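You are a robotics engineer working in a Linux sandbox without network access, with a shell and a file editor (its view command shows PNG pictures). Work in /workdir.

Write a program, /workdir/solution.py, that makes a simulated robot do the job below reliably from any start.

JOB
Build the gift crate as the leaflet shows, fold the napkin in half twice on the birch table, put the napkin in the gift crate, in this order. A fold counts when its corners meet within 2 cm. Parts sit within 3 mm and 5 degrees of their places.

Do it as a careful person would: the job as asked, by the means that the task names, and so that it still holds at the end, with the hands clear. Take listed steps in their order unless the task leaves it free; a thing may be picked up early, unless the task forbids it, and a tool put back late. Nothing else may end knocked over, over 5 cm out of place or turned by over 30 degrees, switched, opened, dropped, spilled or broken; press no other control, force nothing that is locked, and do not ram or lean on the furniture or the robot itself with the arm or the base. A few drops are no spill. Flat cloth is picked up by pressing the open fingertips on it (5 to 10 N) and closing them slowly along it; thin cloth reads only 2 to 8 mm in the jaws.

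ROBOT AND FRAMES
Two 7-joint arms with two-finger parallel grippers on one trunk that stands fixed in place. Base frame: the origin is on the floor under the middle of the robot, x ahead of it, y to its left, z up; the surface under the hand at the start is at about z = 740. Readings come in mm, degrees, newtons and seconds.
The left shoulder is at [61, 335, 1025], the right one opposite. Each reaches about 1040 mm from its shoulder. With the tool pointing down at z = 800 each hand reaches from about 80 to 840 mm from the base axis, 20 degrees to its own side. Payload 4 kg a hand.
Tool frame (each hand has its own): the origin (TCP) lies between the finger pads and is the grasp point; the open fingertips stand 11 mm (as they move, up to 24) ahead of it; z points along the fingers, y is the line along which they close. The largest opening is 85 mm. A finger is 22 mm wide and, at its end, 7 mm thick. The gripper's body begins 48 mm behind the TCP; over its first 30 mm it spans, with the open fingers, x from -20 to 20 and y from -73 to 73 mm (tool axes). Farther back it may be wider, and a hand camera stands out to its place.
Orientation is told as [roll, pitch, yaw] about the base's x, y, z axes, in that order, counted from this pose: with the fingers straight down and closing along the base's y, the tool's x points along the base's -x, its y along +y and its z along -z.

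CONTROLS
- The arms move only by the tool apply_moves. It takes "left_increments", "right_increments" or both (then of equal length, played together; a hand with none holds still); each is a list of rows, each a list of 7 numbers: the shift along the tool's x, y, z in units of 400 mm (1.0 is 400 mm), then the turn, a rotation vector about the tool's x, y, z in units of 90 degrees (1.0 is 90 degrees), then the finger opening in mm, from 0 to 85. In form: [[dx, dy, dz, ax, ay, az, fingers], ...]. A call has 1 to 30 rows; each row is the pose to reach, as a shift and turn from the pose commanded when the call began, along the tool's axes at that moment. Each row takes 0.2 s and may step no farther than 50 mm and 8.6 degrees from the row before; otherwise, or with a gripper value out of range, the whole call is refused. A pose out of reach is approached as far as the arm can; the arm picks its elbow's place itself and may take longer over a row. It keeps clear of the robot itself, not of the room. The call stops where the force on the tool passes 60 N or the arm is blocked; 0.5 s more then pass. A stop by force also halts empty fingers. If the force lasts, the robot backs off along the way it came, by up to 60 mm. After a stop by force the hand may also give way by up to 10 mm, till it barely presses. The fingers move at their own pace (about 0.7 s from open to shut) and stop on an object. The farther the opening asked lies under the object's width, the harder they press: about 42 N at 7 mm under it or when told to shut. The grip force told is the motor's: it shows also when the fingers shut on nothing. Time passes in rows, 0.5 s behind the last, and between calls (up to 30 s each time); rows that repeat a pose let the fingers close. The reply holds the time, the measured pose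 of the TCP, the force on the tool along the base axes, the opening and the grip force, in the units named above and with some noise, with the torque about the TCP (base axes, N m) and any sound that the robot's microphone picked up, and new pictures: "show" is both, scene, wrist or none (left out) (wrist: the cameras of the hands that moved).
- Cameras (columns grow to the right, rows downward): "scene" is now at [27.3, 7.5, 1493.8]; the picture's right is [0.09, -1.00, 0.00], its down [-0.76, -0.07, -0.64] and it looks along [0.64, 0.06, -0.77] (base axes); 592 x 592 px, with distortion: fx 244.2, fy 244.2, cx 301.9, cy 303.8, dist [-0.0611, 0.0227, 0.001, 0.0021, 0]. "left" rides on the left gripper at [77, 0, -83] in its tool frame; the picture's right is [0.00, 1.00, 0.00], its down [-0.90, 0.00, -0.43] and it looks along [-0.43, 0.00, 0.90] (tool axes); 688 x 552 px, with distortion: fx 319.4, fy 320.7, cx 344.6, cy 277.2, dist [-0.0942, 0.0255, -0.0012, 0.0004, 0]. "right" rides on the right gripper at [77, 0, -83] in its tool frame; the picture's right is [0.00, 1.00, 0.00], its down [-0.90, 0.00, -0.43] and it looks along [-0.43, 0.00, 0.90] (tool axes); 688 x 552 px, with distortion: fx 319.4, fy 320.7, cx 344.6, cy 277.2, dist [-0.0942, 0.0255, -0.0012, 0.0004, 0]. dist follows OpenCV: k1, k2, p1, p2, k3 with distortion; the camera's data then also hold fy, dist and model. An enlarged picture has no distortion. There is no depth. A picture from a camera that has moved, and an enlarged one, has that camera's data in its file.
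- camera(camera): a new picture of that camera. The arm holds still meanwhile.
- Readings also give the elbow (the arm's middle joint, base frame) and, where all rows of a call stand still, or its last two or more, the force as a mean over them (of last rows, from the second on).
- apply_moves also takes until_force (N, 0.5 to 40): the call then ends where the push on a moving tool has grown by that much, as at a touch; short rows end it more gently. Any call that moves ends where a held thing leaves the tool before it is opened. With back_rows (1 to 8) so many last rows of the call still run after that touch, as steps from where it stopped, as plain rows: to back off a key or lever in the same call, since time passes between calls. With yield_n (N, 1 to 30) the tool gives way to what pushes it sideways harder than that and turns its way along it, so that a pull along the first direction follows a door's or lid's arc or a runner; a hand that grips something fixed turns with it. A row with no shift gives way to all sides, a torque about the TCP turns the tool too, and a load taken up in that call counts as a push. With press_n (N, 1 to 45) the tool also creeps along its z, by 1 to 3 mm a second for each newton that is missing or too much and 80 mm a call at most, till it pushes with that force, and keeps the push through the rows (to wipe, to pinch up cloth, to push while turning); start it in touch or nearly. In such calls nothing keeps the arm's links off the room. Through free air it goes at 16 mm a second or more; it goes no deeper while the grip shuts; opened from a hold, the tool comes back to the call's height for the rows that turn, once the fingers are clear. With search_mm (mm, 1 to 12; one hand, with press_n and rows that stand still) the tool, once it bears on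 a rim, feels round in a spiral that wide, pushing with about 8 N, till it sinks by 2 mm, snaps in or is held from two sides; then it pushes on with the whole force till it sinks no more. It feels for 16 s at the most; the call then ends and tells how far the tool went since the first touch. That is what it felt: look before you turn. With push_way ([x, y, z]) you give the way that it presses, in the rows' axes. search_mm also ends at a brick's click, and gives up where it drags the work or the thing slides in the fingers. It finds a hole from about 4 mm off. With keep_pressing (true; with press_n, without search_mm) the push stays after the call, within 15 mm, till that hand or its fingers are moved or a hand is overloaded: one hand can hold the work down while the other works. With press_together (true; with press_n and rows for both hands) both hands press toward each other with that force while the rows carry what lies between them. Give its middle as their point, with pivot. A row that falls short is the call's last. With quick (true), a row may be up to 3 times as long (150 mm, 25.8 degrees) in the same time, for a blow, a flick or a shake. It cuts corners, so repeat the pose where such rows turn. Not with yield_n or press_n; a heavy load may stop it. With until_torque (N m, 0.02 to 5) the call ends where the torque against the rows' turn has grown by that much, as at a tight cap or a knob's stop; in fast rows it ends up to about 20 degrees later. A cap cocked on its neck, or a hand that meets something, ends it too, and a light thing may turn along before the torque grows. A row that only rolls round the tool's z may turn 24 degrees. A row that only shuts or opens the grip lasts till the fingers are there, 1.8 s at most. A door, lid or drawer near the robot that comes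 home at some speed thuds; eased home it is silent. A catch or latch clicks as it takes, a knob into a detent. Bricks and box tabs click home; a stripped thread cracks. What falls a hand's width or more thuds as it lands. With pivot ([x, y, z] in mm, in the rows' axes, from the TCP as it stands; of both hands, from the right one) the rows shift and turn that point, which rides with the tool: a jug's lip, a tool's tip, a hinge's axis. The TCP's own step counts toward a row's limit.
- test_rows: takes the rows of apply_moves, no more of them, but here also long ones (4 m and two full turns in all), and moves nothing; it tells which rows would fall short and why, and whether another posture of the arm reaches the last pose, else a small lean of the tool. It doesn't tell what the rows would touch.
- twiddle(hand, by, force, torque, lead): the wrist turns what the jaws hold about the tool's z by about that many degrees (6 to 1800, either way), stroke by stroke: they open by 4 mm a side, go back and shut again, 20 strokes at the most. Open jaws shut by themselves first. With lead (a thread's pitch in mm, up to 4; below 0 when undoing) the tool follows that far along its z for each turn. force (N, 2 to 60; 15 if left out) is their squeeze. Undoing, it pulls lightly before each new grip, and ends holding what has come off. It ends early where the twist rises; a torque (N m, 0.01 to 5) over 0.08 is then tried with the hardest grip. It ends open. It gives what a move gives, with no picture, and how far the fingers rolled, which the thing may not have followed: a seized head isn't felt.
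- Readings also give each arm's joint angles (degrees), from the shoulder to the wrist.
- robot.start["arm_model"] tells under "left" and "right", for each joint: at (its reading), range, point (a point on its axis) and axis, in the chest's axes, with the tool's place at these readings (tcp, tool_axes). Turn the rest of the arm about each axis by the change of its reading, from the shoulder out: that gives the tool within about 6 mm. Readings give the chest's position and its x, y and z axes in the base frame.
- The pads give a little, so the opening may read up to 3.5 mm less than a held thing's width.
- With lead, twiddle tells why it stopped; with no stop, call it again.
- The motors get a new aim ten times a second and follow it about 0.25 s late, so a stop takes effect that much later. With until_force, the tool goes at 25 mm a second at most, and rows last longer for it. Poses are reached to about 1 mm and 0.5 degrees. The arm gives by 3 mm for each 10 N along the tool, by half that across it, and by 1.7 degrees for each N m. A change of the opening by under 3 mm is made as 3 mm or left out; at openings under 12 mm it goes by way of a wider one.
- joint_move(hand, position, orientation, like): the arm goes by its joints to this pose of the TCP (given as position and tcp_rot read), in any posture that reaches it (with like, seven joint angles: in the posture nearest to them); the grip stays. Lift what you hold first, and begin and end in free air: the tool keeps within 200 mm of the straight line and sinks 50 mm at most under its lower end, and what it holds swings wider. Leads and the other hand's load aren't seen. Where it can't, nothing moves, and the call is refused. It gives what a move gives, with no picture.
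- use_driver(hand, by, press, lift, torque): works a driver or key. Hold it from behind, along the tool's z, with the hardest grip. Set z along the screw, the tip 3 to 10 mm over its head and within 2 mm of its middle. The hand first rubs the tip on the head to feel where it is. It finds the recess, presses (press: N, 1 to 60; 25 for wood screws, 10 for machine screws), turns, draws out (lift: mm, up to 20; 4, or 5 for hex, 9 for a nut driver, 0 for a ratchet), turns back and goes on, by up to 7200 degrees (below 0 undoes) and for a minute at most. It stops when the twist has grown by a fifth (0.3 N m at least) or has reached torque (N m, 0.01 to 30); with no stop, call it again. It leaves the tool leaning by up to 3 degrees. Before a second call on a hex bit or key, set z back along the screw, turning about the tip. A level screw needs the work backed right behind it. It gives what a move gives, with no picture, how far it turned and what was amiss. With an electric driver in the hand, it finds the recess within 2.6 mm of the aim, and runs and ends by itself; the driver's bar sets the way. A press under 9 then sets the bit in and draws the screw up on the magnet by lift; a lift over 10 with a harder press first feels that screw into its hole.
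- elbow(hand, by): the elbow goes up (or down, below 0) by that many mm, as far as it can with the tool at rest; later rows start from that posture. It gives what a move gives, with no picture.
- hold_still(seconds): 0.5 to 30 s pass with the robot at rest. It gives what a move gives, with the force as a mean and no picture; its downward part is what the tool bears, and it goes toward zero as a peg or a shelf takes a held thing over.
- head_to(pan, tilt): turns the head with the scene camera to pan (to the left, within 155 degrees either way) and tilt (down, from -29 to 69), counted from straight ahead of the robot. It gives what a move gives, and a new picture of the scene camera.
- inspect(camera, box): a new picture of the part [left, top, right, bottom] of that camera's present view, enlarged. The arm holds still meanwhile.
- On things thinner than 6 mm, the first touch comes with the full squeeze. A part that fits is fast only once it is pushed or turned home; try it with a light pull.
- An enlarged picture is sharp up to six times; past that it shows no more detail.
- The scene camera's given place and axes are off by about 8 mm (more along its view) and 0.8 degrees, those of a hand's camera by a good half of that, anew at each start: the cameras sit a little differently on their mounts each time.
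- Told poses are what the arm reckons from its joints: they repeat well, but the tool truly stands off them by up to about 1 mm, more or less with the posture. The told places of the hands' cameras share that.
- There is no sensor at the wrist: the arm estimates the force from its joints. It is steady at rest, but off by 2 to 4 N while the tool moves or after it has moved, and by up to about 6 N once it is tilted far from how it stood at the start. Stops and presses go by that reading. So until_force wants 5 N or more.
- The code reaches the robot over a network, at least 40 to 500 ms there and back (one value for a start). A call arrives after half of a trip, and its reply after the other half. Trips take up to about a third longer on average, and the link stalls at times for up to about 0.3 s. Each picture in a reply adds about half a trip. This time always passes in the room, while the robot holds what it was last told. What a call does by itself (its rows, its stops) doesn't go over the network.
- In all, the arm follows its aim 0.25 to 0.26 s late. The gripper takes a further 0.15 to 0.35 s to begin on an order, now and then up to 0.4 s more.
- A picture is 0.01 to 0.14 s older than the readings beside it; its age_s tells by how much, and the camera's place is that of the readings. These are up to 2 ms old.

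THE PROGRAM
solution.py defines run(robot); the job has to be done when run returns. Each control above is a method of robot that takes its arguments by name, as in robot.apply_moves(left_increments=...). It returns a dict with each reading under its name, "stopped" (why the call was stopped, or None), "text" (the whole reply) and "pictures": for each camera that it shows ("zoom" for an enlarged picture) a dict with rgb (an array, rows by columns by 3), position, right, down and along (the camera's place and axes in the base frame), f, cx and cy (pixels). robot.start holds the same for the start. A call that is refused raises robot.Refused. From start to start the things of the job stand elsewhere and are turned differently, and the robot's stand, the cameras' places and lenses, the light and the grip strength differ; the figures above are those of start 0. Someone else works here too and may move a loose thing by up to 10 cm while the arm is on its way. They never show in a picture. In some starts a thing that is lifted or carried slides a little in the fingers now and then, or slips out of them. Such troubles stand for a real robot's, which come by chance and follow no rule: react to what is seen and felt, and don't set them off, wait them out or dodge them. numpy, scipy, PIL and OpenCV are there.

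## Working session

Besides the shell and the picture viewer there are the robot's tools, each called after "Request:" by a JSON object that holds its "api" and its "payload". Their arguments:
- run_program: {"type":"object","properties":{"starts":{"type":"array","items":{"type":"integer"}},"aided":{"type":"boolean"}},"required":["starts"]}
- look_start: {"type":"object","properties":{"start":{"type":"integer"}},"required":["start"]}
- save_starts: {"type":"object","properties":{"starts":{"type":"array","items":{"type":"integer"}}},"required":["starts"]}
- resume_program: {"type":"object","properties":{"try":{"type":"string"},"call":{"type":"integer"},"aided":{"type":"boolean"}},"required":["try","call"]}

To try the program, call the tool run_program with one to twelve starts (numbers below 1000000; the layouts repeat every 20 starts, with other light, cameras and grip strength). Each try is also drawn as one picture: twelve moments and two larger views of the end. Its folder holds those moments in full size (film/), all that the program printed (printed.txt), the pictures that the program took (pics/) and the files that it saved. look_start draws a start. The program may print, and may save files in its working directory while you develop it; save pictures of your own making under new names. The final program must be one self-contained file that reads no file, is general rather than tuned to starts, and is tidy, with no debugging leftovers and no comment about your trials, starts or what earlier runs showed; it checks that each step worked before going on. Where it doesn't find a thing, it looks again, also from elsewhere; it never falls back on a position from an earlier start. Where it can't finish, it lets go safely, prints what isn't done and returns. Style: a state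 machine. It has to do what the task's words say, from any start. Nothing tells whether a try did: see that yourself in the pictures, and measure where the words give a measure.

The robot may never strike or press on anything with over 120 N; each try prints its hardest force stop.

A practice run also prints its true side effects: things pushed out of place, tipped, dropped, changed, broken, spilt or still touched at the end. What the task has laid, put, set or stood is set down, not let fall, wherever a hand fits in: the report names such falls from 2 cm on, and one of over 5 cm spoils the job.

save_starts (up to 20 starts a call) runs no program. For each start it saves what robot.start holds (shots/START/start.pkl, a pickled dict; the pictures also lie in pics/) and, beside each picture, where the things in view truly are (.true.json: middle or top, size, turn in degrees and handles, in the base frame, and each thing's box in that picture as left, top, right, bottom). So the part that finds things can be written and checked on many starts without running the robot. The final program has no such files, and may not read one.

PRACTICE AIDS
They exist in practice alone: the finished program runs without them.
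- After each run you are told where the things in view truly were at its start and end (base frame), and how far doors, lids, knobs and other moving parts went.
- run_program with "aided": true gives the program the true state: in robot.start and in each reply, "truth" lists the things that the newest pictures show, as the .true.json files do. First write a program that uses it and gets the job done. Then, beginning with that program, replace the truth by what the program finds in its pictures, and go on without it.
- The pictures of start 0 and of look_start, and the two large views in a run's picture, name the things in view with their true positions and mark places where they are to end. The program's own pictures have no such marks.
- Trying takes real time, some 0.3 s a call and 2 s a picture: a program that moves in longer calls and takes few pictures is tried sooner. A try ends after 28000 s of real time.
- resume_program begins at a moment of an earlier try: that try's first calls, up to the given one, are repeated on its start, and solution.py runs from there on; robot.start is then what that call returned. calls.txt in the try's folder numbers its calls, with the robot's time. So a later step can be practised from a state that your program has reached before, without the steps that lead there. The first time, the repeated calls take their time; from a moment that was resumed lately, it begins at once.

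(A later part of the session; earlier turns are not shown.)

```bash
cd /workdir && cat src/c_crate.py src/d_cloth.py
```

```text
# ---------------------------------------------------------------- seeing the crate

BASE_SIDE, BASE_HEIGHT = 236.0, 11.0
PEG_RADIUS, PEG_HEIGHT, PEG_TIP_RADIUS, PEG_TAPER = 2.8, 49.0, 1.4, 4.0

# The leaflet's steps 2 to 6, slat by slat: colour, layer, and the side's direction from the crate's middle.
LEAFLET = [(colour, layer, side)
           for layer, colour in enumerate(("purple", "orange", "purple", "orange", "purple"))
           for side in ((0, 180) if colour == "purple" else (90, 270))]


class Crate:
    """The crate's base: the middle of its upper face, and its turn (0 when square to the robot)."""

    def __init__(self, middle, yaw):
        self.middle, self.yaw = np.array(middle, float), float(yaw)

    def pegs(self):
        return np.array([self.middle + heading(self.yaw + 45 + 90 * k) * HOLE_SPAN / np.sqrt(2) for k in range(4)])

    def place_of(self, step):
        colour, layer, side = LEAFLET[step]
        middle = self.middle + heading(self.yaw + side) * HOLE_SPAN / 2 + UP * SLAT_HEIGHT * (layer + 1)
        return Slat(colour, [middle + heading(self.yaw + side + 90) * HOLE_SPAN / 2 * end for end in (-1, 1)])

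    def covers(self, points, margin=0.0):
        offset = np.asarray(points)[..., :2] - self.middle[:2]
        return np.maximum(*(abs(offset @ heading(self.yaw + a)[:2]) for a in (0, 90))) < BASE_SIDE / 2 + margin


def slid_mean(image, offsets):
    """For each cell, the mean of the image at these offsets (in cells) from it."""
    offsets = np.round(offsets).astype(int)
    pad = int(abs(offsets).max())
    wide = np.pad(image, pad)
    rows, columns = image.shape
    return sum(wide[pad + r:pad + r + rows, pad + c:pad + c + columns] for r, c in offsets) / len(offsets)


def find_crate(view, grid, built, about_yaw):
    """Rough pose of the crate, by its base's outline or the slats already on it, and the fit (up to 1)."""
    colours = view.colours(grid.points)
    red, blue = view.tints(grid.points)
    seen = view.shows(grid.points)
    light = colours.sum(-1) > 0.45 * np.percentile(colours.sum(-1)[seen], 80)
    wood = (seen & light & (red > -0.1) & (red < 0.27) & (blue < -0.07)).astype(np.float32)
    wood = cv2.blur(wood, (int(130 / grid.step),) * 2, borderType=cv2.BORDER_CONSTANT)
    slopes = np.array(np.gradient(colours, axis=(0, 1))) / (colours.mean(-1, keepdims=True) + 12)
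    steps = range(max(0, built - 4), built)
    paints = [paint(view, grid.points + UP * SLAT_HEIGHT * (LEAFLET[s][1] + 1), LEAFLET[s][0]) for s in steps]
    shares = np.linspace(0.04, 0.96, 12)[:, None]
    best = (-1.0, None)
    for yaw in about_yaw + np.arange(-45, 45, 1.5):
        terms = []
        for step, painted in zip(steps, paints):
            holes = Crate(np.zeros(3), yaw).place_of(step).holes[:, :2]
            terms.append(slid_mean(painted, (holes[0] + (holes[1] - holes[0]) * shares) / grid.step))
        for side in range(0, 360, 90) if built < 3 else ():
            out, along = heading(yaw + side)[:2], heading(yaw + side + 90)[:2]
            edge, clutter = (np.linalg.norm(slopes[0] * d[0] + slopes[1] * d[1], axis=-1) for d in (out, along))
            edges = seen * (edge - clutter) / (edge + clutter + 0.05)
            terms.append(slid_mean(edges, (out / 2 + along * (shares - 0.5)) * BASE_SIDE / grid.step))
        fits = (np.mean(terms, 0) * 2 + np.min(terms, 0)) / 3 * ramp(wood, 0.3, 0.7)
        if fits.max() > best[0]:
            best = (float(fits.max()), Crate(grid.point(peak(fits)), yaw))
    return best[1], best[0]


def peg_outline(view, foot, covered):
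    """Points and tangents of what the camera sees of a peg above the height that slats cover."""
    toward = unit((view.position - foot) * [1, 1, 0])
    aside = np.cross(UP, toward)
    angles = np.linspace(0, 2 * np.pi, 20, endpoint=False)[:, None]
    spokes = np.cos(angles) * toward + np.sin(angles) * aside
    points, tangents = [foot + UP * PEG_HEIGHT + PEG_TIP_RADIUS * spokes], [np.cross(UP, spokes)]
    heights = np.linspace(covered + 1, PEG_HEIGHT - PEG_TAPER, 14)[:, None]
    for side in (-1, 1):
        points.append(foot + side * PEG_RADIUS * aside + UP * heights)
        tangents.append(np.tile(UP, (len(heights), 1)))
    return np.concatenate(points), np.concatenate(tangents)


def peg_in_hole(view, foot, slat_top):
    """How well the picture shows a peg's tip standing out of a slat."""
    points, tangents = peg_outline(view, foot, min(slat_top - foot[2], PEG_HEIGHT - PEG_TAPER - 2))
    return float(view.outline_fit(points, tangents, square_of_shifts(5, 0.5), 0.03).max())


def fit_crate(views, crate, built, reach, pegs):
    """The crate's exact pose from its pegs, within reach (mm) of a guess, and each peg's fit."""
    covered = SLAT_HEIGHT * ((built + 1) // 2)
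    maps = []
    for k in pegs:
        foot = crate.pegs()[k]
        tip = foot + UP * PEG_HEIGHT
        for view in views:
            if view.shows(np.array([tip, foot + UP * covered]), 6).all():
                span = np.ceil(1.6 * reach / view.mm_per_pixel(tip))
                step = max(0.5, span / 30)
                fits = view.outline_fit(*peg_outline(view, foot, covered), square_of_shifts(span, step), 0.03)
                maps.append((k, view, span, step, fits))
    if not maps:
        return crate, np.zeros(len(pegs))
    arms = crate.pegs() - crate.middle

    def peg_fits(changes):
        found = np.zeros((4, len(changes)))
        for k, view, span, step, fits in maps:
            tip = crate.pegs()[k] + UP * PEG_HEIGHT
            moved = changes * [1, 1, 0] + changes[:, 2:] * unit(np.cross(UP, arms[k]))
            cells = (view.project(tip + moved) - view.project(tip) + span) / step
            found[k] += ndimage.map_coordinates(fits, cells.T, order=1) / sum(m[0] == k for m in maps)
        return found

    change = np.zeros(3)
    for span, step in ((reach, max(0.4, reach / 16)), (0.7, 0.1)):
        changes = change + np.array(list(itertools.product(np.arange(-span, span + step / 2, step), repeat=3)))
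        change = changes[np.argmax(peg_fits(changes).sum(0))]
    yaw = crate.yaw + np.degrees(change[2] / np.linalg.norm(arms[0]))
    return Crate(crate.middle + change * [1, 1, 0], yaw), peg_fits(change[None])[list(pegs), 0]


def see_peg_tip(view, guess, reach):
    """Pixel of the pale spot that a peg's tip makes in the finished crate's upper slat."""
    grid = Grid(guess - reach - 8, guess + reach + 8, guess[2], 0.5)
    purple = np.clip(view.tints(grid.points)[1], -0.2, 0.5)
    round_it = np.min([slid_mean(purple, arc * 5.5 / grid.step) for arc in np.split(SPOKES, 5)], 0)
    spots = round_it - ndimage.gaussian_filter(purple, 1.5 / grid.step)
    rough = grid.point(peak(spots))
    weights = np.maximum(round_it.flat[spots.argmax()] - purple, 0) * (np.linalg.norm(grid.points - rough, axis=-1) < 4.5)
    return view.project(np.average(grid.points.reshape(-1, 3), 0, weights.ravel() + 1e-9))


def calibrate_on_pegs(views, crate):
    """A camera's mount error from pictures of the finished crate, and how far (pixels) the pegs then stray."""
    values = np.zeros(10)

    def tips(values):
        return Crate(crate.middle + values[6:9], crate.yaw + values[9]).pegs() + UP * (PEG_HEIGHT - 2.5)

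    for reach in (18, 5):
        pixels = np.array([[see_peg_tip(view, tip, reach) for tip in tips(values)] for view in views])

        def errors(values):
            for view in views:
                view.set_mount(values[:6])
            missed = [view.project(tips(values)) for view in views] - pixels
            return np.concatenate([missed.ravel(), values / [15, 15, 15, 2, 2, 2, 3, 3, 2, 1]])

        values = optimize.least_squares(errors, values, loss="cauchy", f_scale=reach / 8).x
    dbg('pegs', values)
    return values[:6], float(np.percentile(abs(errors(values)[:-10]), 75))


def slat_sits(view, place):
    """Whether a slat shows at its place, and not farther out as it would if it sat higher."""
    along = np.linspace(-85, 85, 18)[:, None]
    away = np.sign((place.middle - view.position) @ place.axes()[:, 1])
    upon = paint(view, place.points(along, [-4.0, 0.0, 4.0]), place.colour)
    beyond = paint(view, place.points(along, away * (SLAT_WIDTH / 2 + 3)), place.colour)
    return upon.mean(0).min() > 0.6 and beyond.mean() < 0.3


# ---------------------------------------------------------------- the leaflet, which stands in the way

STAND_WIDTH, STAND_DEPTH, STAND_HEIGHT = 420.0, 193.0, 265.0
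UP_FACE = unit([STAND_DEPTH / 2, 0, STAND_HEIGHT])

# Balls (x, y, z, radius in the tool's frame) that take in the gripper, its camera and the wrist.
HAND_BALLS = np.array([[0, 0, 0, 25], [0, -43, -62, 23], [0, 43, -62, 23], [77, 0, -95, 30],
                       [0, 0, -120, 48], [0, 0, -200, 48], [0, 0, -290, 50]], float)


class Stand:
    """The leaflet, which stands like a tent: the right end of its front foot, and its turn."""

    def __init__(self, corner, yaw):
        self.corner, self.axes = np.array(corner, float), turn(UP, yaw)

    def gap_to(self, points):
        x, y, z = np.moveaxis((points - self.corner) @ self.axes, -1, 0)
        out, up = unit([STAND_HEIGHT, STAND_DEPTH / 2])
        face = np.maximum((abs(x - STAND_DEPTH / 2) - STAND_DEPTH / 2) * out + z * up, z - STAND_HEIGHT)
        return np.hypot(np.maximum(face, 0), np.maximum(abs(y - STAND_WIDTH / 2) - STAND_WIDTH / 2, 0))

    def gap_to_hand(self, position, axes, balls=HAND_BALLS):
        return float((self.gap_to(position + balls[:, :3] @ axes.T) - balls[:, 3]).min())

    def in_front(self, position, room=140.0):
        """The nearest point with that much room to the line of the front foot."""
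        return position - self.axes[:, 0] * max(0.0, (position - self.corner) @ self.axes[:, 0] + room)


def paper(red, blue):
    return ramp(abs(red), 0.17, 0.11) * ramp(abs(blue), 0.18, 0.11)


def find_stand(views, table_z):
    """The leaflet by its lower and right edges, where paper meets wood, and by its print; with the fit (up to 1)."""
    feet = np.linspace(15, STAND_WIDTH / 2, 8)[:, None] * [0, 1, 0]
    sides = np.linspace(12, 100, 6)[:, None] * UP_FACE
    face = (sides[:, None] + feet).reshape(-1, 3)
    best = np.array([640.0, -220.0, 0.0])
    for span, step, yaws, margin in ((210, 7, np.arange(-15, 16, 3.0), 9), (12, 1.5, np.arange(-3, 3.1, 0.75), 3)):
        on_paper = np.concatenate([feet + margin * UP_FACE, sides + [0, margin, 0]])
        on_wood = np.concatenate([feet - [margin, 0, 0], sides - [0, margin, 0]])
        corners = Grid(best - span, best + span, table_z, step).points.reshape(-1, 1, 3)
        fits = np.zeros((len(yaws), len(corners)))
        for fit, yaw in zip(fits, best[2] + yaws):
            inner, outer, print_ = (corners + points @ turn(UP, yaw).T for points in (on_paper, on_wood, face))
            edges = inked = 0.0
            for view in views:
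                (red, blue), (_, wood_blue) = view.tints(inner), view.tints(outer)
                edges = np.maximum(edges, ramp(blue - wood_blue, 0.03, 0.2) * paper(red, blue) * view.shows(inner))
                inked = np.maximum(inked, ((1 - paper(*view.tints(print_))) * view.shows(print_)).mean(1))
            fit += np.sqrt(edges[:, :len(feet)].mean(1) * edges[:, len(feet):].mean(1)) * ramp(inked, 0.05, 0.2)
        k, c = np.unravel_index(np.argmax(fits), fits.shape)
        best = np.array([*corners[c, 0, :2], best[2] + yaws[k]])
    return Stand(at_height(best, table_z), best[2]), float(fits.max())


# ---------------------------------------------------------------- seeing the napkin

FIELD, STRIPE = 32.5, 7.5       # the check has 8 by 8 yellow fields and white stripes; two stripes are hems
HALF_SIDE = 152.0               # of the napkin as it lies on the table
TRAY_SIZE, TRAY_HEIGHT = np.array([170.0, 200.0]), 16.0


def yellow(view, points):
    """How surely (0 to 1) the points show the napkin's yellow fields."""
    red, blue = view.tints(points)
    return ramp(blue, -0.38, -0.6) * ramp(red, 0.55, 0.45) * view.shows(points)


def table_edge(view, inside, outward, length):
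    """How far outward from a point on the table its edge lies: the sharpest drop in brightness."""
    steps = np.arange(0, length, 1.0)
    points = inside + steps[:, None, None] * outward + np.arange(-70, 70, 4.0)[:, None] * np.cross(UP, outward)
    green = view.colours(points)[..., 1]
    drops = np.median((green[:-6] - green[6:]) * view.shows(points[6:]), 1)
    return float(steps[np.argmax(ndimage.gaussian_filter1d(drops, 1.5))] + 3)


class Tray:
    def __init__(self, middle, yaw):
        self.middle, self.yaw = np.array(middle, float), float(yaw)

    def gap_to(self, points):
        """From the rim outward; below 0 inside."""
        beyond = abs((np.asarray(points) - self.middle) @ turn(UP, self.yaw))[..., :2] - TRAY_SIZE / 2
        return np.linalg.norm(np.maximum(beyond, 0), axis=-1) + np.minimum(beyond.max(-1), 0)


def find_tray(view, about, reach):
    """The tray, full or empty, by its rim against the wood, and the fit (up to 1)."""
    grid = Grid(about - reach - 150, about + reach + 150, about[2], 1.5)
    blue = view.tints(grid.points)[1]
    wood = ramp(blue, -0.06, -0.16) * ramp(blue, -0.62, -0.5) * view.shows(grid.points)
    other = (1 - wood) * view.shows(grid.points)
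    shares = np.linspace(-0.8, 0.8, 14)[:, None]
    near = np.linalg.norm(grid.points - about, axis=-1) <= reach
    best = (-1.0, None)
    for yaw in np.arange(-45, 45, 1.5):
        outward = np.repeat([heading(yaw + side)[:2] for side in range(0, 360, 90)], len(shares), 0)
        rim = (outward @ turn(UP, yaw)[:2, :2] + np.tile(shares, (4, 1)) * (outward @ turn(UP, yaw - 90)[:2, :2]))
        rim = rim * TRAY_SIZE / 2 @ turn(UP, -yaw)[:2, :2]
        fits = near * (slid_mean(other, (rim - 2.5 * outward) / grid.step)
                       + slid_mean(wood, (rim + 3.5 * outward) / grid.step) - 1)
        if fits.max() > best[0]:
            best = (float(fits.max()), Tray(grid.point(peak(fits)), yaw))
    return best[1], best[0]


class Cloth:
    """The napkin in a picture, taken to lie level. The outline runs round its yellow fields."""

    def __init__(self, view, grid, allowed):
        self.view, self.grid = view, grid
        self.yellow = yellow(view, grid.points) * allowed
        fields = ndimage.binary_opening(self.yellow > 0.5, iterations=2).astype(np.uint8)
        disc = cv2.getStructuringElement(cv2.MORPH_ELLIPSE, (int(24 / grid.step) | 1,) * 2)
        joined = cv2.morphologyEx(fields, cv2.MORPH_CLOSE, disc, borderValue=0)
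        contours = cv2.findContours(joined, cv2.RETR_EXTERNAL, cv2.CHAIN_APPROX_NONE)[0]
        contour = max(contours, key=cv2.contourArea, default=np.zeros((1, 1, 2), np.int32))
        self.mask = cv2.fillPoly(np.zeros_like(fields), [contour], 1) > 0
        self.depth = (ndimage.distance_transform_edt(self.mask) - ndimage.distance_transform_edt(~self.mask)) * grid.step
        self.area = self.mask.sum() * grid.step ** 2
        self.middle = grid.points[self.mask].mean(0)
        self.yaw = self.weave()
        self.ahead, self.aside = heading(self.yaw), heading(self.yaw + 90)
        _, _, boxes, middles = cv2.connectedComponentsWithStats(fields * self.mask, connectivity=4)
        sizes = boxes[:, cv2.CC_STAT_AREA] * (grid.step / FIELD) ** 2
        self.fields = self.lattice(grid.point(middles[(sizes > 0.5) & (sizes < 1.3), ::-1]))
        self.count = int(np.isfinite(self.fields[..., 0]).sum())

    def weave(self):
        """The yaw, within 45 degrees of 0, along which the stripes run."""
        along_x, along_y = np.gradient(ndimage.gaussian_filter(self.yellow, 2 / self.grid.step))
        slopes = (along_x + 1j * along_y)[self.mask]
        return float(np.degrees(np.angle((slopes ** 4 / (abs(slopes) ** 2 + 1e-9)).sum())) / 4)

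    def lattice(self, middles):
        """The fields' middles in rows (away from the robot) and columns (to its left); NaN where none fits in."""
        best = {}
        for first in np.argsort(np.linalg.norm(middles - self.middle, axis=1))[:6]:
            found, queue = {(0, 0): first}, [(0, 0)]
            for row, column in queue:
                for more_rows, more_columns in ((1, 0), (-1, 0), (0, 1), (0, -1)):
                    cell = (row + more_rows, column + more_columns)
                    expected = middles[found[row, column]] + 38 * (more_rows * self.ahead + more_columns * self.aside)
                    gaps = np.linalg.norm(middles - expected, axis=1)
                    if cell not in found and gaps.min() < 11 and gaps.argmin() not in found.values():
                        found[cell] = gaps.argmin()
                        queue.append(cell)
            best = max(best, found, key=len)
        fields = np.full((41, 41, 3), np.nan)
        for (row, column), k in best.items():
            fields[row + 20, column + 20] = middles[k]
        seen = np.isfinite(fields[..., 0])
        return fields[seen.sum(1) >= 3][:, seen.sum(0) >= 2]

    def farthest(self, yaw, inset, least_x=0.0):
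        """Of the points that lie so far inside the outline, the farthest in a direction."""
        points = self.grid.points[self.depth >= min(inset, self.depth.max())]
        points = points[points[:, 0] >= min(least_x, points[:, 0].max())]
        return points[np.argmax(points @ heading(yaw))]

    def profile(self, image, point, way, steps, half_width):
        """An image's values along a strip, row by row."""
        aside = np.linspace(-half_width, half_width, 9)[:, None, None] * np.cross(UP, way)
        return self.grid.read(image.astype(np.float32), point + aside + steps[:, None] * way)

    def border(self, point, outward, half_width=14.0):
        """Where the outline lies, seen from a point in the given direction."""
        steps = np.arange(-60, 340, 0.5)
        inside = self.profile(self.mask, point, outward, steps, half_width) > 0.5
        return point + outward * np.percentile(np.where(inside, steps, steps[0]).max(1), 65)

    def size(self, way):
        return dist(self.border(self.middle, way, 40), self.border(self.middle, -way, 40))

    def stripe(self, point, across, reach=19.0):
        """The middle of the white stripe that lies nearest to a point, across the given direction."""
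        steps = np.arange(-reach - 6, reach + 6, 0.5)
        white = 1 - np.median(self.profile(self.yellow, point, across, steps, 11), 0)
        rough = steps[np.argmax(ndimage.gaussian_filter1d(white, 5) * (abs(steps) <= reach))]
        return point + across * np.average(steps, weights=white * (abs(steps - rough) < 7) + 1e-9)

    def to_hem(self, way):
        """Of a direction and its opposite, the one in which the napkin ends with a white stripe."""
        def whiteness(outward):
            starts = self.middle + np.linspace(-0.3, 0.3, 9)[:, None] * np.cross(UP, way) * self.size(np.cross(UP, way))
            edges = np.array([self.border(start, outward, 5) for start in starts])
            return np.median(self.view.tints(edges + outward * 5)[1] - self.view.tints(edges + outward * 14)[1])

        dbg('hem', way, whiteness(way), whiteness(-way))
        return max((way, -way), key=whiteness)

    def still_shows_in(self, view):
        """Whether the napkin lies where it did, as far as another picture shows."""
        points, depth = self.grid.points[::3, ::3], self.depth[::3, ::3]
        brightness, blue = view.colours(points)[..., 0], view.tints(points)[1]
        clear = view.shows(points) & (unit(view.position - points)[..., 2] > 0.6) & (depth > -50)
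        clear &= brightness > 0.45 * np.percentile(np.append(brightness[clear], 0), 90)
        wood = np.percentile(np.append(blue[clear & (depth < -14)], -0.2), 70)
        bare = ndimage.binary_opening(clear & (blue > wood - 0.07), np.ones((6, 6))) & (depth > 10)
        stray = ndimage.binary_opening(clear & (yellow(view, points) > 0.5), np.ones((3, 3))) & (depth < -14)
        dbg('still', bare.sum(), stray.sum())
        return bare.sum() + stray.sum() < 25
```

```bash
cd /workdir && cat src/g_fold.py
```

```text
# ---------------------------------------------------------------- folding the napkin

LEAST_PINCH = 1.2       # the jaws read at least this much with cloth between them
SPREAD_SIDE = 284.0     # the square to whose corners the fingertips draw the napkin

PINCH_OPENING, PINCH_PRESS = 33.0, 7.0
GRIP_BACK, HALF_INSET, SHORT, NEARER, Q_BACK, QUARTER_INSET, END = 86, 30, 32, 2, 76, 43, 43
SKEW = (1, 4.5)
PATS = [(1, 8)]
FOUR_LAYERS = (2.65, 6.0)
HALF_PRESS, QUARTER_PRESS = (2, 7), (3, 7)


def gap_between(first, second):
    """The least room between two hands at these poses."""
    a, b = (position + HAND_BALLS[:, :3] @ axes.T for position, axes in (first, second))
    return float((np.linalg.norm(a[:, None] - b, axis=-1) - HAND_BALLS[:, 3] - HAND_BALLS[:, 3:]).min())


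class Carry:
    """Both hands with cloth between their fingertips.

    A stop is their middle, then the yaw of the line from the right one to the left, and their span.
    """

    def __init__(self, left, right):
        self.hands = (left, right)
        self.stop = np.hstack([(left.tip + right.tip) / 2, yaw_of(left.tip - right.tip), dist(left.tip[:2], right.tip[:2])])
        self.own_axes = [turn(UP, -self.yaw) @ hand.axes for hand in self.hands]

    @property
    def middle(self):
        return self.stop[:3]

    @property
    def yaw(self):
        return self.stop[3]

    @property
    def span(self):
        return self.stop[4]

    def poses(self, stop):
        yaw, span = stop[3:]
        return [hand.within_reach(stop[:3] + heading(yaw) * hand.sign * span / 2, turn(UP, yaw) @ axes)
                for hand, axes in zip(self.hands, self.own_axes)]

    def go(self, *stops, step=12.0):
        """Through the stops; what a stop leaves out stays as it was."""
        poses = []
        for middle, *rest in stops:
            stop = np.array([*middle, *rest, *self.stop[3 + len(rest):]])
            count = int(max(dist(stop[:3], self.middle) / 45, abs(stop[3] - self.yaw) / 10)) + 1
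            poses += [self.poses(between) for between in np.linspace(self.stop, stop, count + 1)[1:]]
            self.stop = stop
        go_together(self.hands, poses, step)
        dbg('carried', self.stop.round(), [h.width for h in self.hands], tc(self.hands[0].robot) if self.stop[2] > 800 else '')
        if min(hand.width for hand in self.hands) < LEAST_PINCH / 2:
            raise Interrupted("the napkin has left the fingers")


class Folder:
    """The states that fold the napkin and lay it in the crate. Each returns the state that follows."""

    def __init__(self, work):
        self.work, self.left, self.right = work, work.left, work.right
        self.hands = (self.left, self.right)
        self.near_edge = self.left_edge = None      # the table's
        self.lane = self.fold_lane = None           # the y at which the napkin is spread, and laid once folded
        self.tray = self.bundle = self.carry = None
        self.half = self.left_end = self.quarter = self.off_middle = None

    # -- seeing

    def over_table(self, x, y, height):
        return np.array([x, y, self.work.table_z + height])

    def from_edge(self, ahead, y, height):
        return self.over_table(self.near_edge + ahead, y, height)

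    def travel(self, hand, pose, opening=None):
        self.work.travel(hand, pose, self.work.table_z + CARRY_HEIGHT, opening)

    def park_right(self):
        self.travel(self.right, (self.over_table(400, self.work.crate.middle[1] - 330, 320), tool_axes(-90)), 60)

    def look_at(self, point, yaw, distance):
        self.travel(self.left, self.left.within_reach(point, tool_axes(yaw), distance), 85)
        return self.left.look()

    def cloth_in(self, view, height=2.0):
        work = self.work
        grid = Grid((self.near_edge - 30, work.crate.middle[1]), (self.near_edge + 600, self.left_edge + 30),
                    work.table_z + height, 1.0)
        return Cloth(view, grid, ~work.crate.covers(grid.points) & (work.stand.gap_to(grid.points) > 0))

    def survey(self, point, distance, height=2.0):
        """The napkin as the left hand sees it from above a place."""
        self.park_right()
        cloth = self.cloth_in(self.look_at(point - [0, 30, 0], 90, distance), height)
        dbg('survey', round(cloth.area), cloth.count, cloth.fields.shape[:2], cloth.middle.round(), round(cloth.yaw), round(cloth.size(cloth.ahead)), round(cloth.size(cloth.aside)), tl())
        return cloth

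    # -- handling

    def on_table(self, hand, point, yaw, opening):
        """The pose with both open fingertips on the table; the hand leans if the arm needs it."""
        for lean in sorted(range(-30, 31, 2), key=abs):
            axes = tool_axes(yaw, lean)
            pose = (at_height(point, self.work.table_z) - axes[:, 2] * fingertip_reach(opening), axes)
            if hand.reaches(*pose):
                return pose
        raise Trouble("the napkin is out of reach")

    def hover(self, poses, opening):
        """Brings the hands over their poses, each from its own side."""
        room = max(0.0, 300 - (poses[0][0][1] - poses[1][0][1])) / 2
        dbg('hands gap', gap_between(*poses))
        for hand, (position, axes) in zip(self.hands, poses):
            beside = at_height(position, self.work.table_z + CARRY_HEIGHT) + [0, hand.sign * room, 0]
            self.travel(hand, hand.within_reach(beside, axes, 0), opening)
        go_together(self.hands, [[raised(pose, 60) for pose in poses]], 25)

    def touch_down(self, poses, height):
        go_together(self.hands, [[raised(pose, height) for pose in poses]], 20)
        for hand, pose in zip(self.hands, poses):
            hand.settle(*raised(pose, height))
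            hand.feel(*raised(pose, -8), 5)

    def pinch(self, cloth, points):
        """Presses the open fingertips on the cloth and shuts them along it in stages. Tells whether both hold it."""
        yaw = yaw_of(points[0] - points[1])
        dbg('pinch at', np.round(points, 1)[:, :2].tolist())
        poses = [self.on_table(hand, point, yaw + own, PINCH_OPENING)
                 for hand, point, own in zip(self.hands, points, (0, -180))]
        self.hover(poses, PINCH_OPENING)
        if not cloth.still_shows_in(self.left.look()):
            self.withdraw()
            return False
        self.touch_down(poses, 14)
        widths = [*np.linspace(PINCH_OPENING, 20, 6), 20, 20, 20, *np.linspace(20, 12, 6)[1:], *[12] * 4, *[0] * 5]
        rows = [[0.0] * 6 + [float(width)] for width in widths]
        reply = self.work.robot.apply_moves(left_increments=rows, right_increments=rows, press_n=PINCH_PRESS)
        for hand in self.hands:
            hand.note(reply)
            hand.opening = 0.0
        dbg('pinch', [h.width for h in self.hands], tc(self.work.robot))
        self.carry = Carry(*self.hands)
        if min(hand.width for hand in self.hands) < LEAST_PINCH:
            self.let_go()
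            return False
        return True

    def shove_up(self, cloth, edge, outward, yaw, inset, thickness, press, widths_ok):
        """With one fingertip on the cloth, the other shoves its edge up against it. Tells whether four layers are held.

        The hand rolls as the fingers near each other, so that the outer one keeps to the table.
        """
        left, opening = self.left, inset + 10.0
        level = self.on_table(left, edge, nearest_turn(yaw_of(outward) + 90, yaw, 180), opening)[1]
        inner = at_height(edge - outward * inset, self.work.table_z + thickness)

        def pose_at(width):
            roll = turn(np.cross(UP, outward), np.degrees(np.arcsin(thickness / (width + 7))))
            return inner + roll @ (outward * width / 2 - level[:, 2] * fingertip_reach(width)), roll @ level

        start = pose_at(opening)
        self.travel(left, raised(start, 60), opening)
        if not cloth.still_shows_in(left.look()):
            return False
        left.go(raised(start, 18), step=15)
        left.settle(*raised(start, 18))
        left.feel(*raised(start, -8), 5)
        widths = [opening, *np.linspace(opening, 12, int((opening - 12) / 3.2) + 1), *[12] * 3, *[0] * 5]
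        rows = []
        for reached, left.opening in zip(widths, widths[1:]):
            position, axes = pose_at(max(reached, 12))
            rows.append(left.row((position + left.position - start[0], axes)))
        left.note(self.work.robot.apply_moves(left_increments=rows, press_n=press))
        dbg('plough', left.width, left.tip.round(1), tc(self.work.robot))
        if widths_ok[0] < left.width < widths_ok[1]:
            return True
        left.grip(36)
        left.go(raised(left.pose, 40), step=12)
        along = np.cross(UP, outward)
        self.pat([at_height(edge - outward * 9 + along * k, self.work.table_z) for k in (45, 25, -35, -55)],
                 nearest_turn(yaw_of(outward), 135, 180))
        dbg('plough undone', tc(self.work.robot))
        return False

    def pat(self, points, yaw):
        """Presses the open fingertips down at these points; the arm's give makes about 12 N of it."""
        left = self.left
        poses = [left.within_reach(point, tool_axes(yaw), fingertip_reach(PINCH_OPENING)) for point in points]
        self.work.travel(left, raised(poses[0], 32), min(left.position[2], poses[0][0][2] + 90), PINCH_OPENING)
        for pose in poses:
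            left.go(raised(pose, 32))
            left.command([raised(pose, height) for height in (20, 10, 4, *[-1.5] * 5, 8, 20, 32)])

    def withdraw(self):
        """Both hands up, then apart."""
        up = [hand.tip + UP * max(0.0, self.work.table_z + 95 - hand.tip[2]) for hand in self.hands]
        room = np.array([0, max(0.0, 260 - (up[0][1] - up[1][1])) / 2, 0])
        go_together(self.hands, [[hand.within_reach(tip + room * hand.sign * share, hand.axes)
                                  for hand, tip in zip(self.hands, up)] for share in (0, 1)], 20)

    def let_go(self):
        for hand in self.hands:
            hand.opening = 36.0
        command_all({hand: [hand.pose] * 3 for hand in self.hands})
        self.withdraw()

    def draw_apart(self, starts, ends):
        """Presses the shut fingertips on two points of the cloth and slides them to others."""
        axes = [tool_axes(150), tool_axes(-90)]
        starts, ends = ([hand.within_reach(at_height(point, self.work.table_z), own)
                         for hand, point, own in zip(self.hands, points, axes)] for points in (starts, ends))
        if gap_between(*starts) < 0:
            raise Trouble("the corners lie too close together")
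        self.hover(starts, 0)
        self.touch_down(starts, 28)
        ways = [hand.way(start, end) for hand, start, end in zip(self.hands, starts, ends)]
        count = int(max(max(dist(start[0], end[0]) / 12, angle / 5)
                        for start, end, (_, angle) in zip(starts, ends, ways))) + 1
        for shares in np.array_split(np.linspace(0, 1, count + 1)[1:], count // 26 + 1):
            if command_all({hand: [raised(pose_at(share), hand.tip[2] - self.work.table_z) for share in shares]
                            for hand, (pose_at, _) in zip(self.hands, ways)}, press_n=5):
                raise Interrupted(self.left.stopped)
        dbg('dragged', [h.tip.round() for h in self.hands])
        self.withdraw()

    def spread_corners(self):
        """The corners of the square to which the napkin is drawn, clear of the tray: two near, two far."""
        far = np.array([self.from_edge(318, self.lane + hand.sign * SPREAD_SIDE / 2, 0) for hand in self.hands])
        while self.tray.gap_to(np.linspace(*far, 30)).min() < 24:
            far[:, 0] -= 1
        return far - [SPREAD_SIDE, 0, 0], far

    # -- states: out of the tray

    def get_to_know(self):
        """Sets the left camera right by the crate's pegs, and finds the table's edges."""
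        work, left = self.work, self.left
        mark(work.robot, 'built')
        self.park_right()
        left.take_posture(self.over_table(430, 300, 320), 90)
        inside = self.over_table(420, work.crate.middle[1] + 370, 0)
        view = self.look_at(inside, 90, 360)
        view.cast = left.cast = colour_cast(view, inside)
        dbg('cast', left.cast)
        views = [self.look_at(work.crate.middle + UP * PEG_HEIGHT, yaw, distance)
                 for yaw, distance in ((20, 330), (0, 140), (90, 230), (180, 130), (225, 310))]
        mount, stray = calibrate_on_pegs(views, work.crate)
        dbg('mount L', mount, stray)
        if stray > 1.2:
            left.take_posture(self.over_table(430, 400, 320), 90)
            work.locate_crate(self.right, len(LEAFLET))
            return self.get_to_know
        left.mount = mount
        view.set_mount(mount)
        self.near_edge = inside[0] - table_edge(view, inside, heading(180), 245)
        inside = self.from_edge(170, inside[1] + 200, 0)
        self.left_edge = inside[1] + table_edge(view, inside, heading(90), 230)
        crate_end = work.crate.pegs()[:, 1].max() + 20
        self.lane = max(crate_end + 215, min(self.left_edge - 285, 335))
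        self.fold_lane = max(crate_end + 205, 230)
        dbg('edges', self.near_edge, self.left_edge, self.lane)
        self.bundle = self.cloth_in(view, 25).middle
        return self.draw_out

    def draw_out(self):
        """Takes the bundle by a crest of its near edge and draws it out of the tray, toward the robot."""
        left = self.left
        view = self.look_at(at_height(self.bundle, self.work.table_z + TRAY_HEIGHT), 180, 200)
        cloth = self.cloth_in(view, 22)
        self.tray, fit = find_tray(view, at_height(cloth.middle, self.work.table_z + TRAY_HEIGHT), 25)
        ahead, aside = heading(self.tray.yaw), heading(self.tray.yaw + 90)
        dbg('tray', self.tray.middle, self.tray.yaw, fit, 'cloth', (cloth.middle - self.tray.middle) @ turn(UP, self.tray.yaw), cloth.yaw - self.tray.yaw, cloth.area)
        crest = self.tray.middle - ahead * 68 + aside * 14
        axes = tool_axes(self.tray.yaw + 180)
        pose = left.within_reach(at_height(crest, self.work.table_z + 20), axes)
        self.travel(left, raised(pose, 70), 50)
        left.go(pose, step=12)
        left.opening = 0.0
        left.note(self.work.robot.apply_moves(left_increments=[[0.0] * 6 + [float(w)] for w in (42, 34, 26, 18, 0, 0, 0)]))
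        dbg('snatch', left.width)
        tips = [self.over_table(*crest[:2], 45), self.over_table(*(crest - ahead * 70)[:2], 35),
                self.from_edge(40, self.lane, 25), self.from_edge(40, self.lane, 5)]
        left.go(*(left.within_reach(tip, axes) for tip in tips), step=15)
        left.grip(40)
        left.go(left.within_reach(left.tip + UP * 90, axes), step=18)
        return self.spread_near

    def spread_near(self):
        """Draws the two near corners apart; where room is short, they go over the table's edge."""
        cloth = self.survey(self.from_edge(180, self.lane + 30, 0), 330)
        ends = self.spread_corners()[0]
        overhang = max(0.0, self.near_edge + 22 - ends[0, 0])
        self.draw_apart([cloth.farthest(yaw, 15, cloth.farthest(yaw, 15)[0] + overhang) for yaw in (125, 235)],
                        ends + [overhang, 0, 0])
        return self.spread_far

    def spread_far(self):
        """Draws the two far corners apart and away, which also rolls out what is tucked under at the near ones."""
        cloth = self.survey(self.from_edge(180, self.lane + 30, 0), 330)
        self.draw_apart([cloth.farthest(yaw, 15) for yaw in (45, -45)], self.spread_corners()[1])
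        return self.pinch_middle

    # -- states: the folds

    def pinch_middle(self):
        """Pinches the open napkin at both ends of its middle line."""
        cloth = self.survey(self.from_edge(170, self.lane, 0), 300)
        mark(self.work.robot, 'flat')
        rows, columns = cloth.fields.shape[:2]
        hangs_over = cloth.border(cloth.middle, -cloth.ahead)[0] < self.near_edge + 12
        if columns != 8 or not 8 - hangs_over <= rows <= 8 or cloth.count < 46:
            return self.spread_near
        on_stripe = cloth.fields[-5:-3].mean(0)
        on_stripe = on_stripe[np.isfinite(on_stripe[:, 0])]
        if len(on_stripe) < 6:
            return self.spread_near
        to_hem = -cloth.ahead if hangs_over else cloth.to_hem(cloth.ahead)
        hem_beside, points = cloth.to_hem(cloth.aside), []
        for rough, outward, nearer in zip(on_stripe[[-1, 0]], (cloth.aside, -cloth.aside), SKEW):
            middle = cloth.stripe(cloth.border(rough, outward) - outward * FIELD / 2, cloth.ahead)
            middle = middle + to_hem * STRIPE / 2 - cloth.ahead * nearer
            points.append(cloth.border(middle, outward) - outward * (17 - STRIPE * (hem_beside @ outward > 0)))
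        return self.lay_half if self.pinch(cloth, points) else self.pinch_middle

    def lay_half(self):
        """Lifts the napkin, so that it hangs in halves, and draws it over the table's edge onto the top."""
        carry = self.carry
        carry.go((carry.middle + UP * 20, carry.yaw, min(290, carry.span + 15)), (carry.middle + UP * 185,))
        carry.go((self.from_edge(-15, self.fold_lane, 185), 90), step=18)
        carry.go(*((self.from_edge(ahead, self.fold_lane, height),)
                   for ahead, height in ((-15, 60), (25, 25), (120, 14), (262, 6))))
        self.let_go()
        dbg('FOLDED 1')
        return self.pinch_half

    def pinch_half(self):
        """Takes both layers of the half at the middle of its right end."""
        cloth = self.survey(self.from_edge(190, self.fold_lane, 0), 260, 3)
        mark(self.work.robot, 'half')
        if cloth.fields.shape[1] != 8 or cloth.count < 27:
            raise Trouble("the half is untidy")
        ahead, aside = cloth.ahead, cloth.aside
        ends = []
        for outward in (aside, -aside):
            crease = cloth.border(cloth.middle + outward * 120, ahead)
            ends.append(cloth.border(crease - ahead * GRIP_BACK, outward, 8))
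            dbg('top length', (crease - cloth.stripe(crease - ahead * 75, ahead)) @ ahead)
        ends[0] = ends[0] + aside * STRIPE * (cloth.to_hem(aside) @ aside > 0)
        recess = (cloth.stripe(ends[1] + aside * 39 - ahead * 12, aside) - ends[1]) @ aside - FIELD - STRIPE / 2
        dbg('ends', ends, 'recess', round(recess, 1))
        recess = float(np.clip(recess, 0, 7))
        self.half, self.left_end = cloth, ends[0] - aside * recess / 2
        held = self.shove_up(cloth, ends[1], -aside, 180, HALF_INSET + recess, *HALF_PRESS, FOUR_LAYERS)
        return self.lay_quarter if held else self.pinch_half

    def lay_quarter(self):
        """Carries the right end over to the left one, lets go, and strokes out the strip that was pinched."""
        left, ahead, aside = self.left, self.half.ahead, self.half.aside
        start, axes = left.tip, left.axes
        end = self.left_end - aside * SHORT - ahead * NEARER
        arc = [left.within_reach(at_height(start + (end - start) * share, self.work.table_z + height), axes)
               for share, height in ((0.04, 30), (0.25, 90), (0.5, 130), (0.6, 122), (0.8, 75), (0.93, 35), (1, 20))]
        left.go(*arc, step=12)
        dbg('over', left.width, tc(self.work.robot))
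        left.grip(36)
        left.go(*(left.within_reach(left.tip + aside * out + UP * up, left.axes)
                  for out, up in ((20, 3), (35, 20), (35, 50))), step=10)
        dbg('QUARTER', tc(self.work.robot))
        return self.smooth_quarter

    def smooth_quarter(self):
        """Pats down the edge that the fingers have bent up, and sets the second crease."""
        cloth = self.survey(self.left_end - self.half.aside * 45, 200, 5)
        ahead, aside = cloth.ahead, cloth.aside
        for way, inset in PATS:
            edge = cloth.border(cloth.middle, aside * way, 50) - aside * way * inset
            self.pat([at_height(edge + ahead * along, self.work.table_z) for along in (45, 25, -35, -55)], cloth.yaw + 90)
            dbg('patted', way, tc(self.work.robot))
        return self.pinch_quarter

    # -- states: into the crate

    def pinch_quarter(self):
        """Takes all layers of the quarter at the second crease, which is stiff enough to keep it flat in the air."""
        cloth = self.survey(self.left_end - self.half.aside * 45, 200, 5)
        mark(self.work.robot, 'quarter')
        ahead, aside = cloth.ahead, cloth.aside
        corner = cloth.border(cloth.middle - aside * 45, ahead)
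        edge = cloth.border(corner - ahead * Q_BACK, -aside, 10)
        self.quarter, self.off_middle = cloth, (edge - cloth.middle) @ ahead
        held = self.shove_up(cloth, edge, -aside, 180, QUARTER_INSET, *QUARTER_PRESS, (2.65, 14))
        return self.lay_in_crate if held else self.pinch_quarter

    def lay_in_crate(self):
        """Draws the hanging quarter over the crate's left wall and sets it down on the floor."""
        work, left, aside = self.work, self.left, self.quarter.aside

        def over_crate(beside, height):
            yaw = nearest_turn(work.crate.yaw, 0, 90)
            tip = work.crate.middle + heading(yaw) * self.off_middle + heading(yaw + 90) * beside + UP * height
            return left.within_reach(tip, tool_axes(yaw + 180))

        left.go(*(left.within_reach(left.tip + aside * back + UP * up, left.axes)
                  for back, up in ((8, 30), (70, 115), (100, 175))), step=13)
        dbg('hang', left.width, tc(work.robot))
        left.go(over_crate(160, 175), step=20)
        seen, fit = find_crate(left.look(), Grid(work.crate.middle - 260, work.crate.middle + 260, work.crate.middle[2], 2.5),
                               len(LEAFLET), work.crate.yaw)
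        dbg('refind', seen.middle - work.crate.middle, seen.yaw - work.crate.yaw, fit)
        if fit > 0.5 and dist(seen.middle, work.crate.middle) > 12:
            work.crate = seen
            left.go(over_crate(160, 175), step=20)
        left.go(*(over_crate(*stop) for stop in ((150, 130), (96, 80), (0, 55), (12 - END, 36), (-END, 8))), step=12)
        dbg('down', left.width, tc(work.robot))
        left.grip(36)
        left.go(raised(left.pose, 80), step=15)
        dbg('IN', tc(work.robot), work.crate.middle, work.crate.yaw)
        return self.check_crate

    def check_crate(self):
        crate = self.work.crate
        self.look_at(crate.middle, 90, 200)
        dbg('END', tl())
        corner = crate.middle + heading(nearest_turn(crate.yaw, 0, 90) + 135) * 100
        view = self.look_at(corner, 135, 60)
        self.left.look_closer(view, np.array([corner - [40, 40, 0], corner + [40, 40, 0]]), 0)
        return None

    def recover(self):
        dbg(st(self.left)); dbg(st(self.right))
        for h in self.hands: dbg('int',[l for l in h.reply['text'].split('\n') if 'row' in l]); h.look()
        raise Trouble("stopped")
```

```bash
cd /workdir && cat dev/mk dev/full dev/rs dev/util.py dev/cs dev/evar.py 2>/dev/null | head -220; ls runs | tail -30
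```

```text
# usage: mk eN [run to restore from]
cd /workdir; cat src/*.py dev/util.py dev/$1.py > solution.py
if [ -n "$2" ]; then python3 - $2 >> solution.py <<'F'
import sys
exec(open('dev/off.py').read())
out={}
for r in sys.argv[1].split(','):
    s=run_start(r); c=tcrate(s); k=tstand(s); L=open(f'runs/{r}/log.txt').read()
    e=re.search(r'edges (.*)',L); t=re.search(r'tray \[(.*?)\] (\S+)',L)
    out[r]=dict(mountR=run_mount(r).tolist(),castR=[float(x) for x in re.findall(r'\[([^\]]*)\]',[l for l in L.split('\n') if l.startswith('mount [')][0])[-1].split()] if '\nmount [' in '\n'+L else [0.05,-0.1],crate=(c.middle.tolist(),c.yaw),stand=(k.corner.tolist(),yaw_of(k.axes[:,0])),mount=logvec(r,'mount L').tolist() if 'mount L' in L else None,cast=logvec(r,'cast').tolist() if e else None,
      edges=[float(x) for x in e.group(1).split()] if e else None,tray=([float(x) for x in t.group(1).split()],float(t.group(2))) if t else None)
print('SAVED=',list(out.values()))
F
fi
python3 -c "import solution"
# usage: full "ORDER=..; VARS=.." ; full program, module constants overridden by layout
cd /workdir; (cat dev/layouts.py; cat <<'F'
_run=run
def run(robot):
    c=thing(robot.start,'gift crate') or thing(robot.camera(camera='scene'),'gift crate')
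    k=min(LAYOUTS,key=lambda s:dist(LAYOUTS[s]['crate'][0][:2],c['centre'][:2]))
    V=VARS[(ORDER.index(k) if k in ORDER else 0)%len(VARS)]; globals().update(V); dbg('VAR',k,V)
    _run(robot)
F
echo "$1") > dev/evar.py; bash dev/mk evar
# usage: rs eN runs "assignments"
cd /workdir; (cat dev/layouts.py dev/lib38.py $(ls dev/lib5*.py) dev/$1.py; echo "$3") > dev/evar.py; bash dev/mk evar $2
def thing(r,name):
    for t in r.get('truth',[]):
        if t['name']==name and 'centre' in t: return t
def nap(r):
    t=thing(r,'napkin')
    return None if t is None else (np.array(t['own_corners']).astype(int).tolist(),t['top_z'],t['lies_open'])
def dbg(*a):
    with open('log.txt','a') as f: print(*a,file=f)
def st(h): return f"t={h.reply['time_s']} {h.side} p={h.position} rot={h.reply[h.side+'_tcp_rot']} F={h.reply[h.side+'_ft_force']} w={h.width} q={np.round(h.joints).astype(int).tolist()} stop={h.stopped and h.stopped[:90]}"
np.set_printoptions(precision=2,suppress=True,linewidth=200)
def tc(robot):
    if 'truth' not in robot.start: return ''
    _seen(robot.camera(camera='scene')); return tl()
LAST={}
def _seen(r):
    LAST['r']=r; return r
def tl():
    t=thing(LAST['r'],'napkin')
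    if t is None: return 'unseen'
    C=np.array(t['own_corners']); return f"T{C.round().astype(int).tolist()} d03={dist(C[0],C[3]):.0f} d12={dist(C[1],C[2]):.0f} all={max(dist(a,b) for a in C for b in C):.0f}"
def drive(work,state):
    try:
        while state:
            work.visits[state.__name__] += 1
            if work.visits[state.__name__] > 8: raise Trouble(f"{state.__name__} keeps failing")
            try:
                dbg('-', state.__name__); state = state()
            except Interrupted as why:
                dbg('INTERRUPTED', why); state = state.__self__.recover
    except Trouble as trouble:
        dbg('TROUBLE',trouble)
def restore(robot,built=0):
    w=Work(robot); w.built=built
    c=thing(robot.camera(camera='scene'),'gift crate')
    S=min(SAVED,key=lambda s:dist(s['crate'][0][:2],c['centre'][:2])) if c else SAVED[0]
    w.crate=Crate(*S['crate']); w.stand=Stand(*S['stand']); f=Folder(w)
    if S['mount']:
        w.left.mount=np.array(S['mount']); w.left.cast=np.array(S['cast']); f.near_edge,f.left_edge,f.lane=S['edges']; f.tray=Tray(*S['tray'])
        w.right.mount=np.array(S['mountR']); w.right.cast=np.array(S['castR']); dbg('mount',w.right.mount,w.right.cast)
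        dbg('mount L',w.left.mount); dbg('cast',w.left.cast); dbg('edges',*S['edges']); dbg('tray',f.tray.middle,f.tray.yaw)
    return w,f
def spy(robot,P,half=90):
    v=View(robot.camera(camera='scene')['pictures']['scene'])
    u,w=v.project(np.array(P,float)); u=np.clip(u,half,592-half); w=np.clip(w,half,592-half)
    robot.inspect(camera='scene',box=[int(u-half),int(w-half),int(u+half),int(w+half)])
def shake(carry,v,n=2,hold=2):
    rows=[]
    for k in range(n):
        for sg in (1,-1): rows+=[carry.poses(carry.stop+np.r_[np.array(v)*sg,0,0,0])]*hold
    rows+=[carry.poses(carry.stop)]*4
    s=command_all(dict(zip(carry.hands,zip(*rows))),quick=True); dbg('shake',v,hold,s,[h.width for h in carry.hands],tc(carry.hands[0].robot))
def corners(robot): return np.array(thing(robot.camera(camera='scene'),'napkin')['own_corners'],float)
def unpinch(f,hands,opening,press=5):
    rows=[[0.0]*6+[float(x)] for x in (0,0,*np.arange(12,opening+1,3),opening,opening)]
    r=f.work.robot.apply_moves(**{h.side+'_increments':rows for h in hands},**({'press_n':press} if press else {}))
    for h in hands: h.note(r); h.opening=opening
def mark(robot,name): dbg('MARK',name,robot.hold_still(seconds=0.5)['time_s'])
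# compact cloth summary: cs run#
cd /workdir; python3 dev/uv.py $1 QUARTER survey $2 | awk '/^start/{printf "\n%s %s", substr($0,6,4), substr($0,index($0,"{"),60); last=""; next} {sub(/^ +/,""); gsub(/ \| /,"|"); if ($1=="sur") {if ($2=="half") last=$3" "$4; next}; if ($1=="plo" && $3=="half") {if ($2!="undone") printf "\n    H%s(%s)", $2,last;} else if ($1=="plo") {if ($2!="undone") printf "\n    Q%s %s", $2, $3} else if ($1=="pat") printf "  p %s %s", $2,$3; else if ($1=="QUA") printf "  F %s", $2; else if ($1=="END") printf "  E %s %s", $2,$3; else if ($1!="IN") printf " [%s]", substr($0,1,70)}'; echo
LAYOUTS={0: {'crate': ([453.0, -53.0, 751.0], -12.0), 'stand': ([628.3491589986261, -201.34494218417478, 740.0], -1.0), 'tray': ([671.4, 377.2, 756], -10.5), 'edges': (258.0, 635.0)}, 1: {'crate': ([400.0, -20.0, 751.0], 17.0), 'stand': ([572.3491589986261, -172.34494218417478, 740.0], -1.0), 'tray': ([614.9, 460.7, 756], -10.9), 'edges': (208.0, 685.0)}, 2: {'crate': ([412.0, -24.0, 751.0], -12.0), 'stand': ([583.0, -155.0, 740.0], 0.0), 'tray': ([661.6, 435.0, 756], -7.6), 'edges': (208.0, 685.0)}, 3: {'crate': ([391.0, -134.0, 751.0], 6.0), 'stand': ([556.0, -258.0, 740.0], 0.0), 'tray': ([672.0, 364.0, 756], -4.0), 'edges': (208.0, 585.0)}, 4: {'crate': ([381.0, -111.0, 751.0], -16.0), 'stand': ([586.6791697022852, -260.59108978150954, 740.0], 1.0), 'tray': ([590.2, 285.3, 756], -1.0), 'edges': (208.0, 585.0)}, 5: {'crate': ([404.0, -109.0, 751.0], 5.0), 'stand': ([568.3855473947492, -270.1177268673427, 740.0], 2.0), 'tray': ([630.1, 318.7, 756], 27.9), 'edges': (208.0, 585.0)}, 6: {'crate': ([388.0, -170.0, 751.0], -20.0), 'stand': ([587.6791697022852, -304.59108978150954, 740.0], 1.0), 'tray': ([656.7, 242.3, 756], 1.2), 'edges': (208.0, 535.0)}, 7: {'crate': ([413.0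, -169.0, 751.0], -10.0), 'stand': ([570.3491589986261, -304.3449421841748, 740.0], -1.0), 'tray': ([675.7, 278.0, 756], -0.7), 'edges': (208.0, 535.0)}, 8: {'crate': ([404.0, -46.0, 751.0], -2.0), 'stand': ([569.3491589986261, -148.34494218417478, 740.0], -1.0), 'tray': ([657.5, 410.6, 756], 9.6), 'edges': (208.0, 685.0)}, 9: {'crate': ([464.0, -178.0, 751.0], -6.0), 'stand': ([625.0, -304.0, 740.0], 0.0), 'tray': ([674.5, 351.3, 756], -16.8), 'edges': (258.0, 535.0)}, 10: {'crate': ([420.0, -177.0, 751.0], -8.0), 'stand': ([585.6791697022852, -309.59108978150954, 740.0], 1.0), 'tray': ([659.7, 276.1, 756], -15.7), 'edges': (208.0, 535.0)}, 11: {'crate': ([453.0, -188.0, 751.0], -4.0), 'stand': ([608.6791697022852, -319.59108978150954, 740.0], 1.0), 'tray': ([659.0, 316.3, 756], -1.5), 'edges': (258.0, 535.0)}, 12: {'crate': ([473.0, -202.0, 751.0], 3.0), 'stand': ([622.7277587796988, -302.6264204806775, 740.0], -2.0), 'tray': ([662.3, 290.1, 756], 7.5), 'edges': (258.0, 535.0)}, 13: {'crate': ([437.0, -53.0, 751.0], -2.0), 'stand': ([610.1369024568064, -200.84495836786672, 740.0], -3.0000000000000004), 'tray': ([700.8, 405.0, 756], -22.3), 'edges': (258.0, 635.0)}, 14: {'crate': ([502.0, -185.0, 751.0], 10.0), 'stand': ([669.3491589986261, -313.3449421841748, 740.0], -1.0), 'tray': ([758.6, 266.4, 756], 15.3), 'edges': (308.0, 535.0)}, 15: {'crate': ([433.0, -24.0, 751.0], 4.0), 'stand': ([633.0, -165.0, 740.0], 0.0), 'tray': ([701.5, 443.2, 756], 20.5), 'edges': (258.0, 685.0)}, 16: {'crate': ([396.0, -196.0, 751.0], 4.0), 'stand': ([549.5776838395701, -300.0010984963594, 740.0], -4.0), 'tray': ([639.0, 324.0, 756], -2.8), 'edges': (208.0, 535.0)}, 17: {'crate': ([406.0, -103.0, 751.0], -3.0), 'stand': ([556.6791697022852, -255.59108978150954, 740.0], 1.0), 'tray': ([630.3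, 400.7, 756], -20.3), 'edges': (208.0, 585.0)}, 18: {'crate': ([508.0, -194.0, 751.0], -4.0), 'stand': ([658.5776838395701, -305.0010984963594, 740.0], -4.0), 'tray': ([757.4, 279.2, 756], 13.6), 'edges': (308.0, 535.0)}, 19: {'crate': ([451.0, -59.0, 751.0], 13.0), 'stand': ([631.1180040788429, -217.5794462290543, 740.0], 3.0000000000000004), 'tray': ([724.1, 340.7, 756], -9.0), 'edges': (258.0, 635.0)}}
_run=run
def run(robot):
    c=thing(robot.start,'gift crate') or thing(robot.camera(camera='scene'),'gift crate')
    k=min(LAYOUTS,key=lambda s:dist(LAYOUTS[s]['crate'][0][:2],c['centre'][:2]))
    V=VARS[(ORDER.index(k) if k in ORDER else 0)%len(VARS)]; globals().update(V); dbg('VAR',k,V)
    _run(robot)
ORDER=[12,13,14,15,16,17,18,19,0,1,2,3]; VARS=[dict(QUARTER_INSET=43,Q_BACK=76),dict(QUARTER_INSET=34,Q_BACK=76),dict(QUARTER_INSET=43,Q_BACK=92)]
113_start222
113_start223
113_start224
113_start225
113_start226
113_start227
113_start228
113_start229
113_start230
113_start231
114_start228
115_start228
116_start228
117_start228
118_start228
119_start228
120_start228
121_start228
122_start232
122_start233
122_start234
122_start235
122_start236
122_start237
122_start238
122_start239
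122_start240
122_start241
122_start242
122_start243
```

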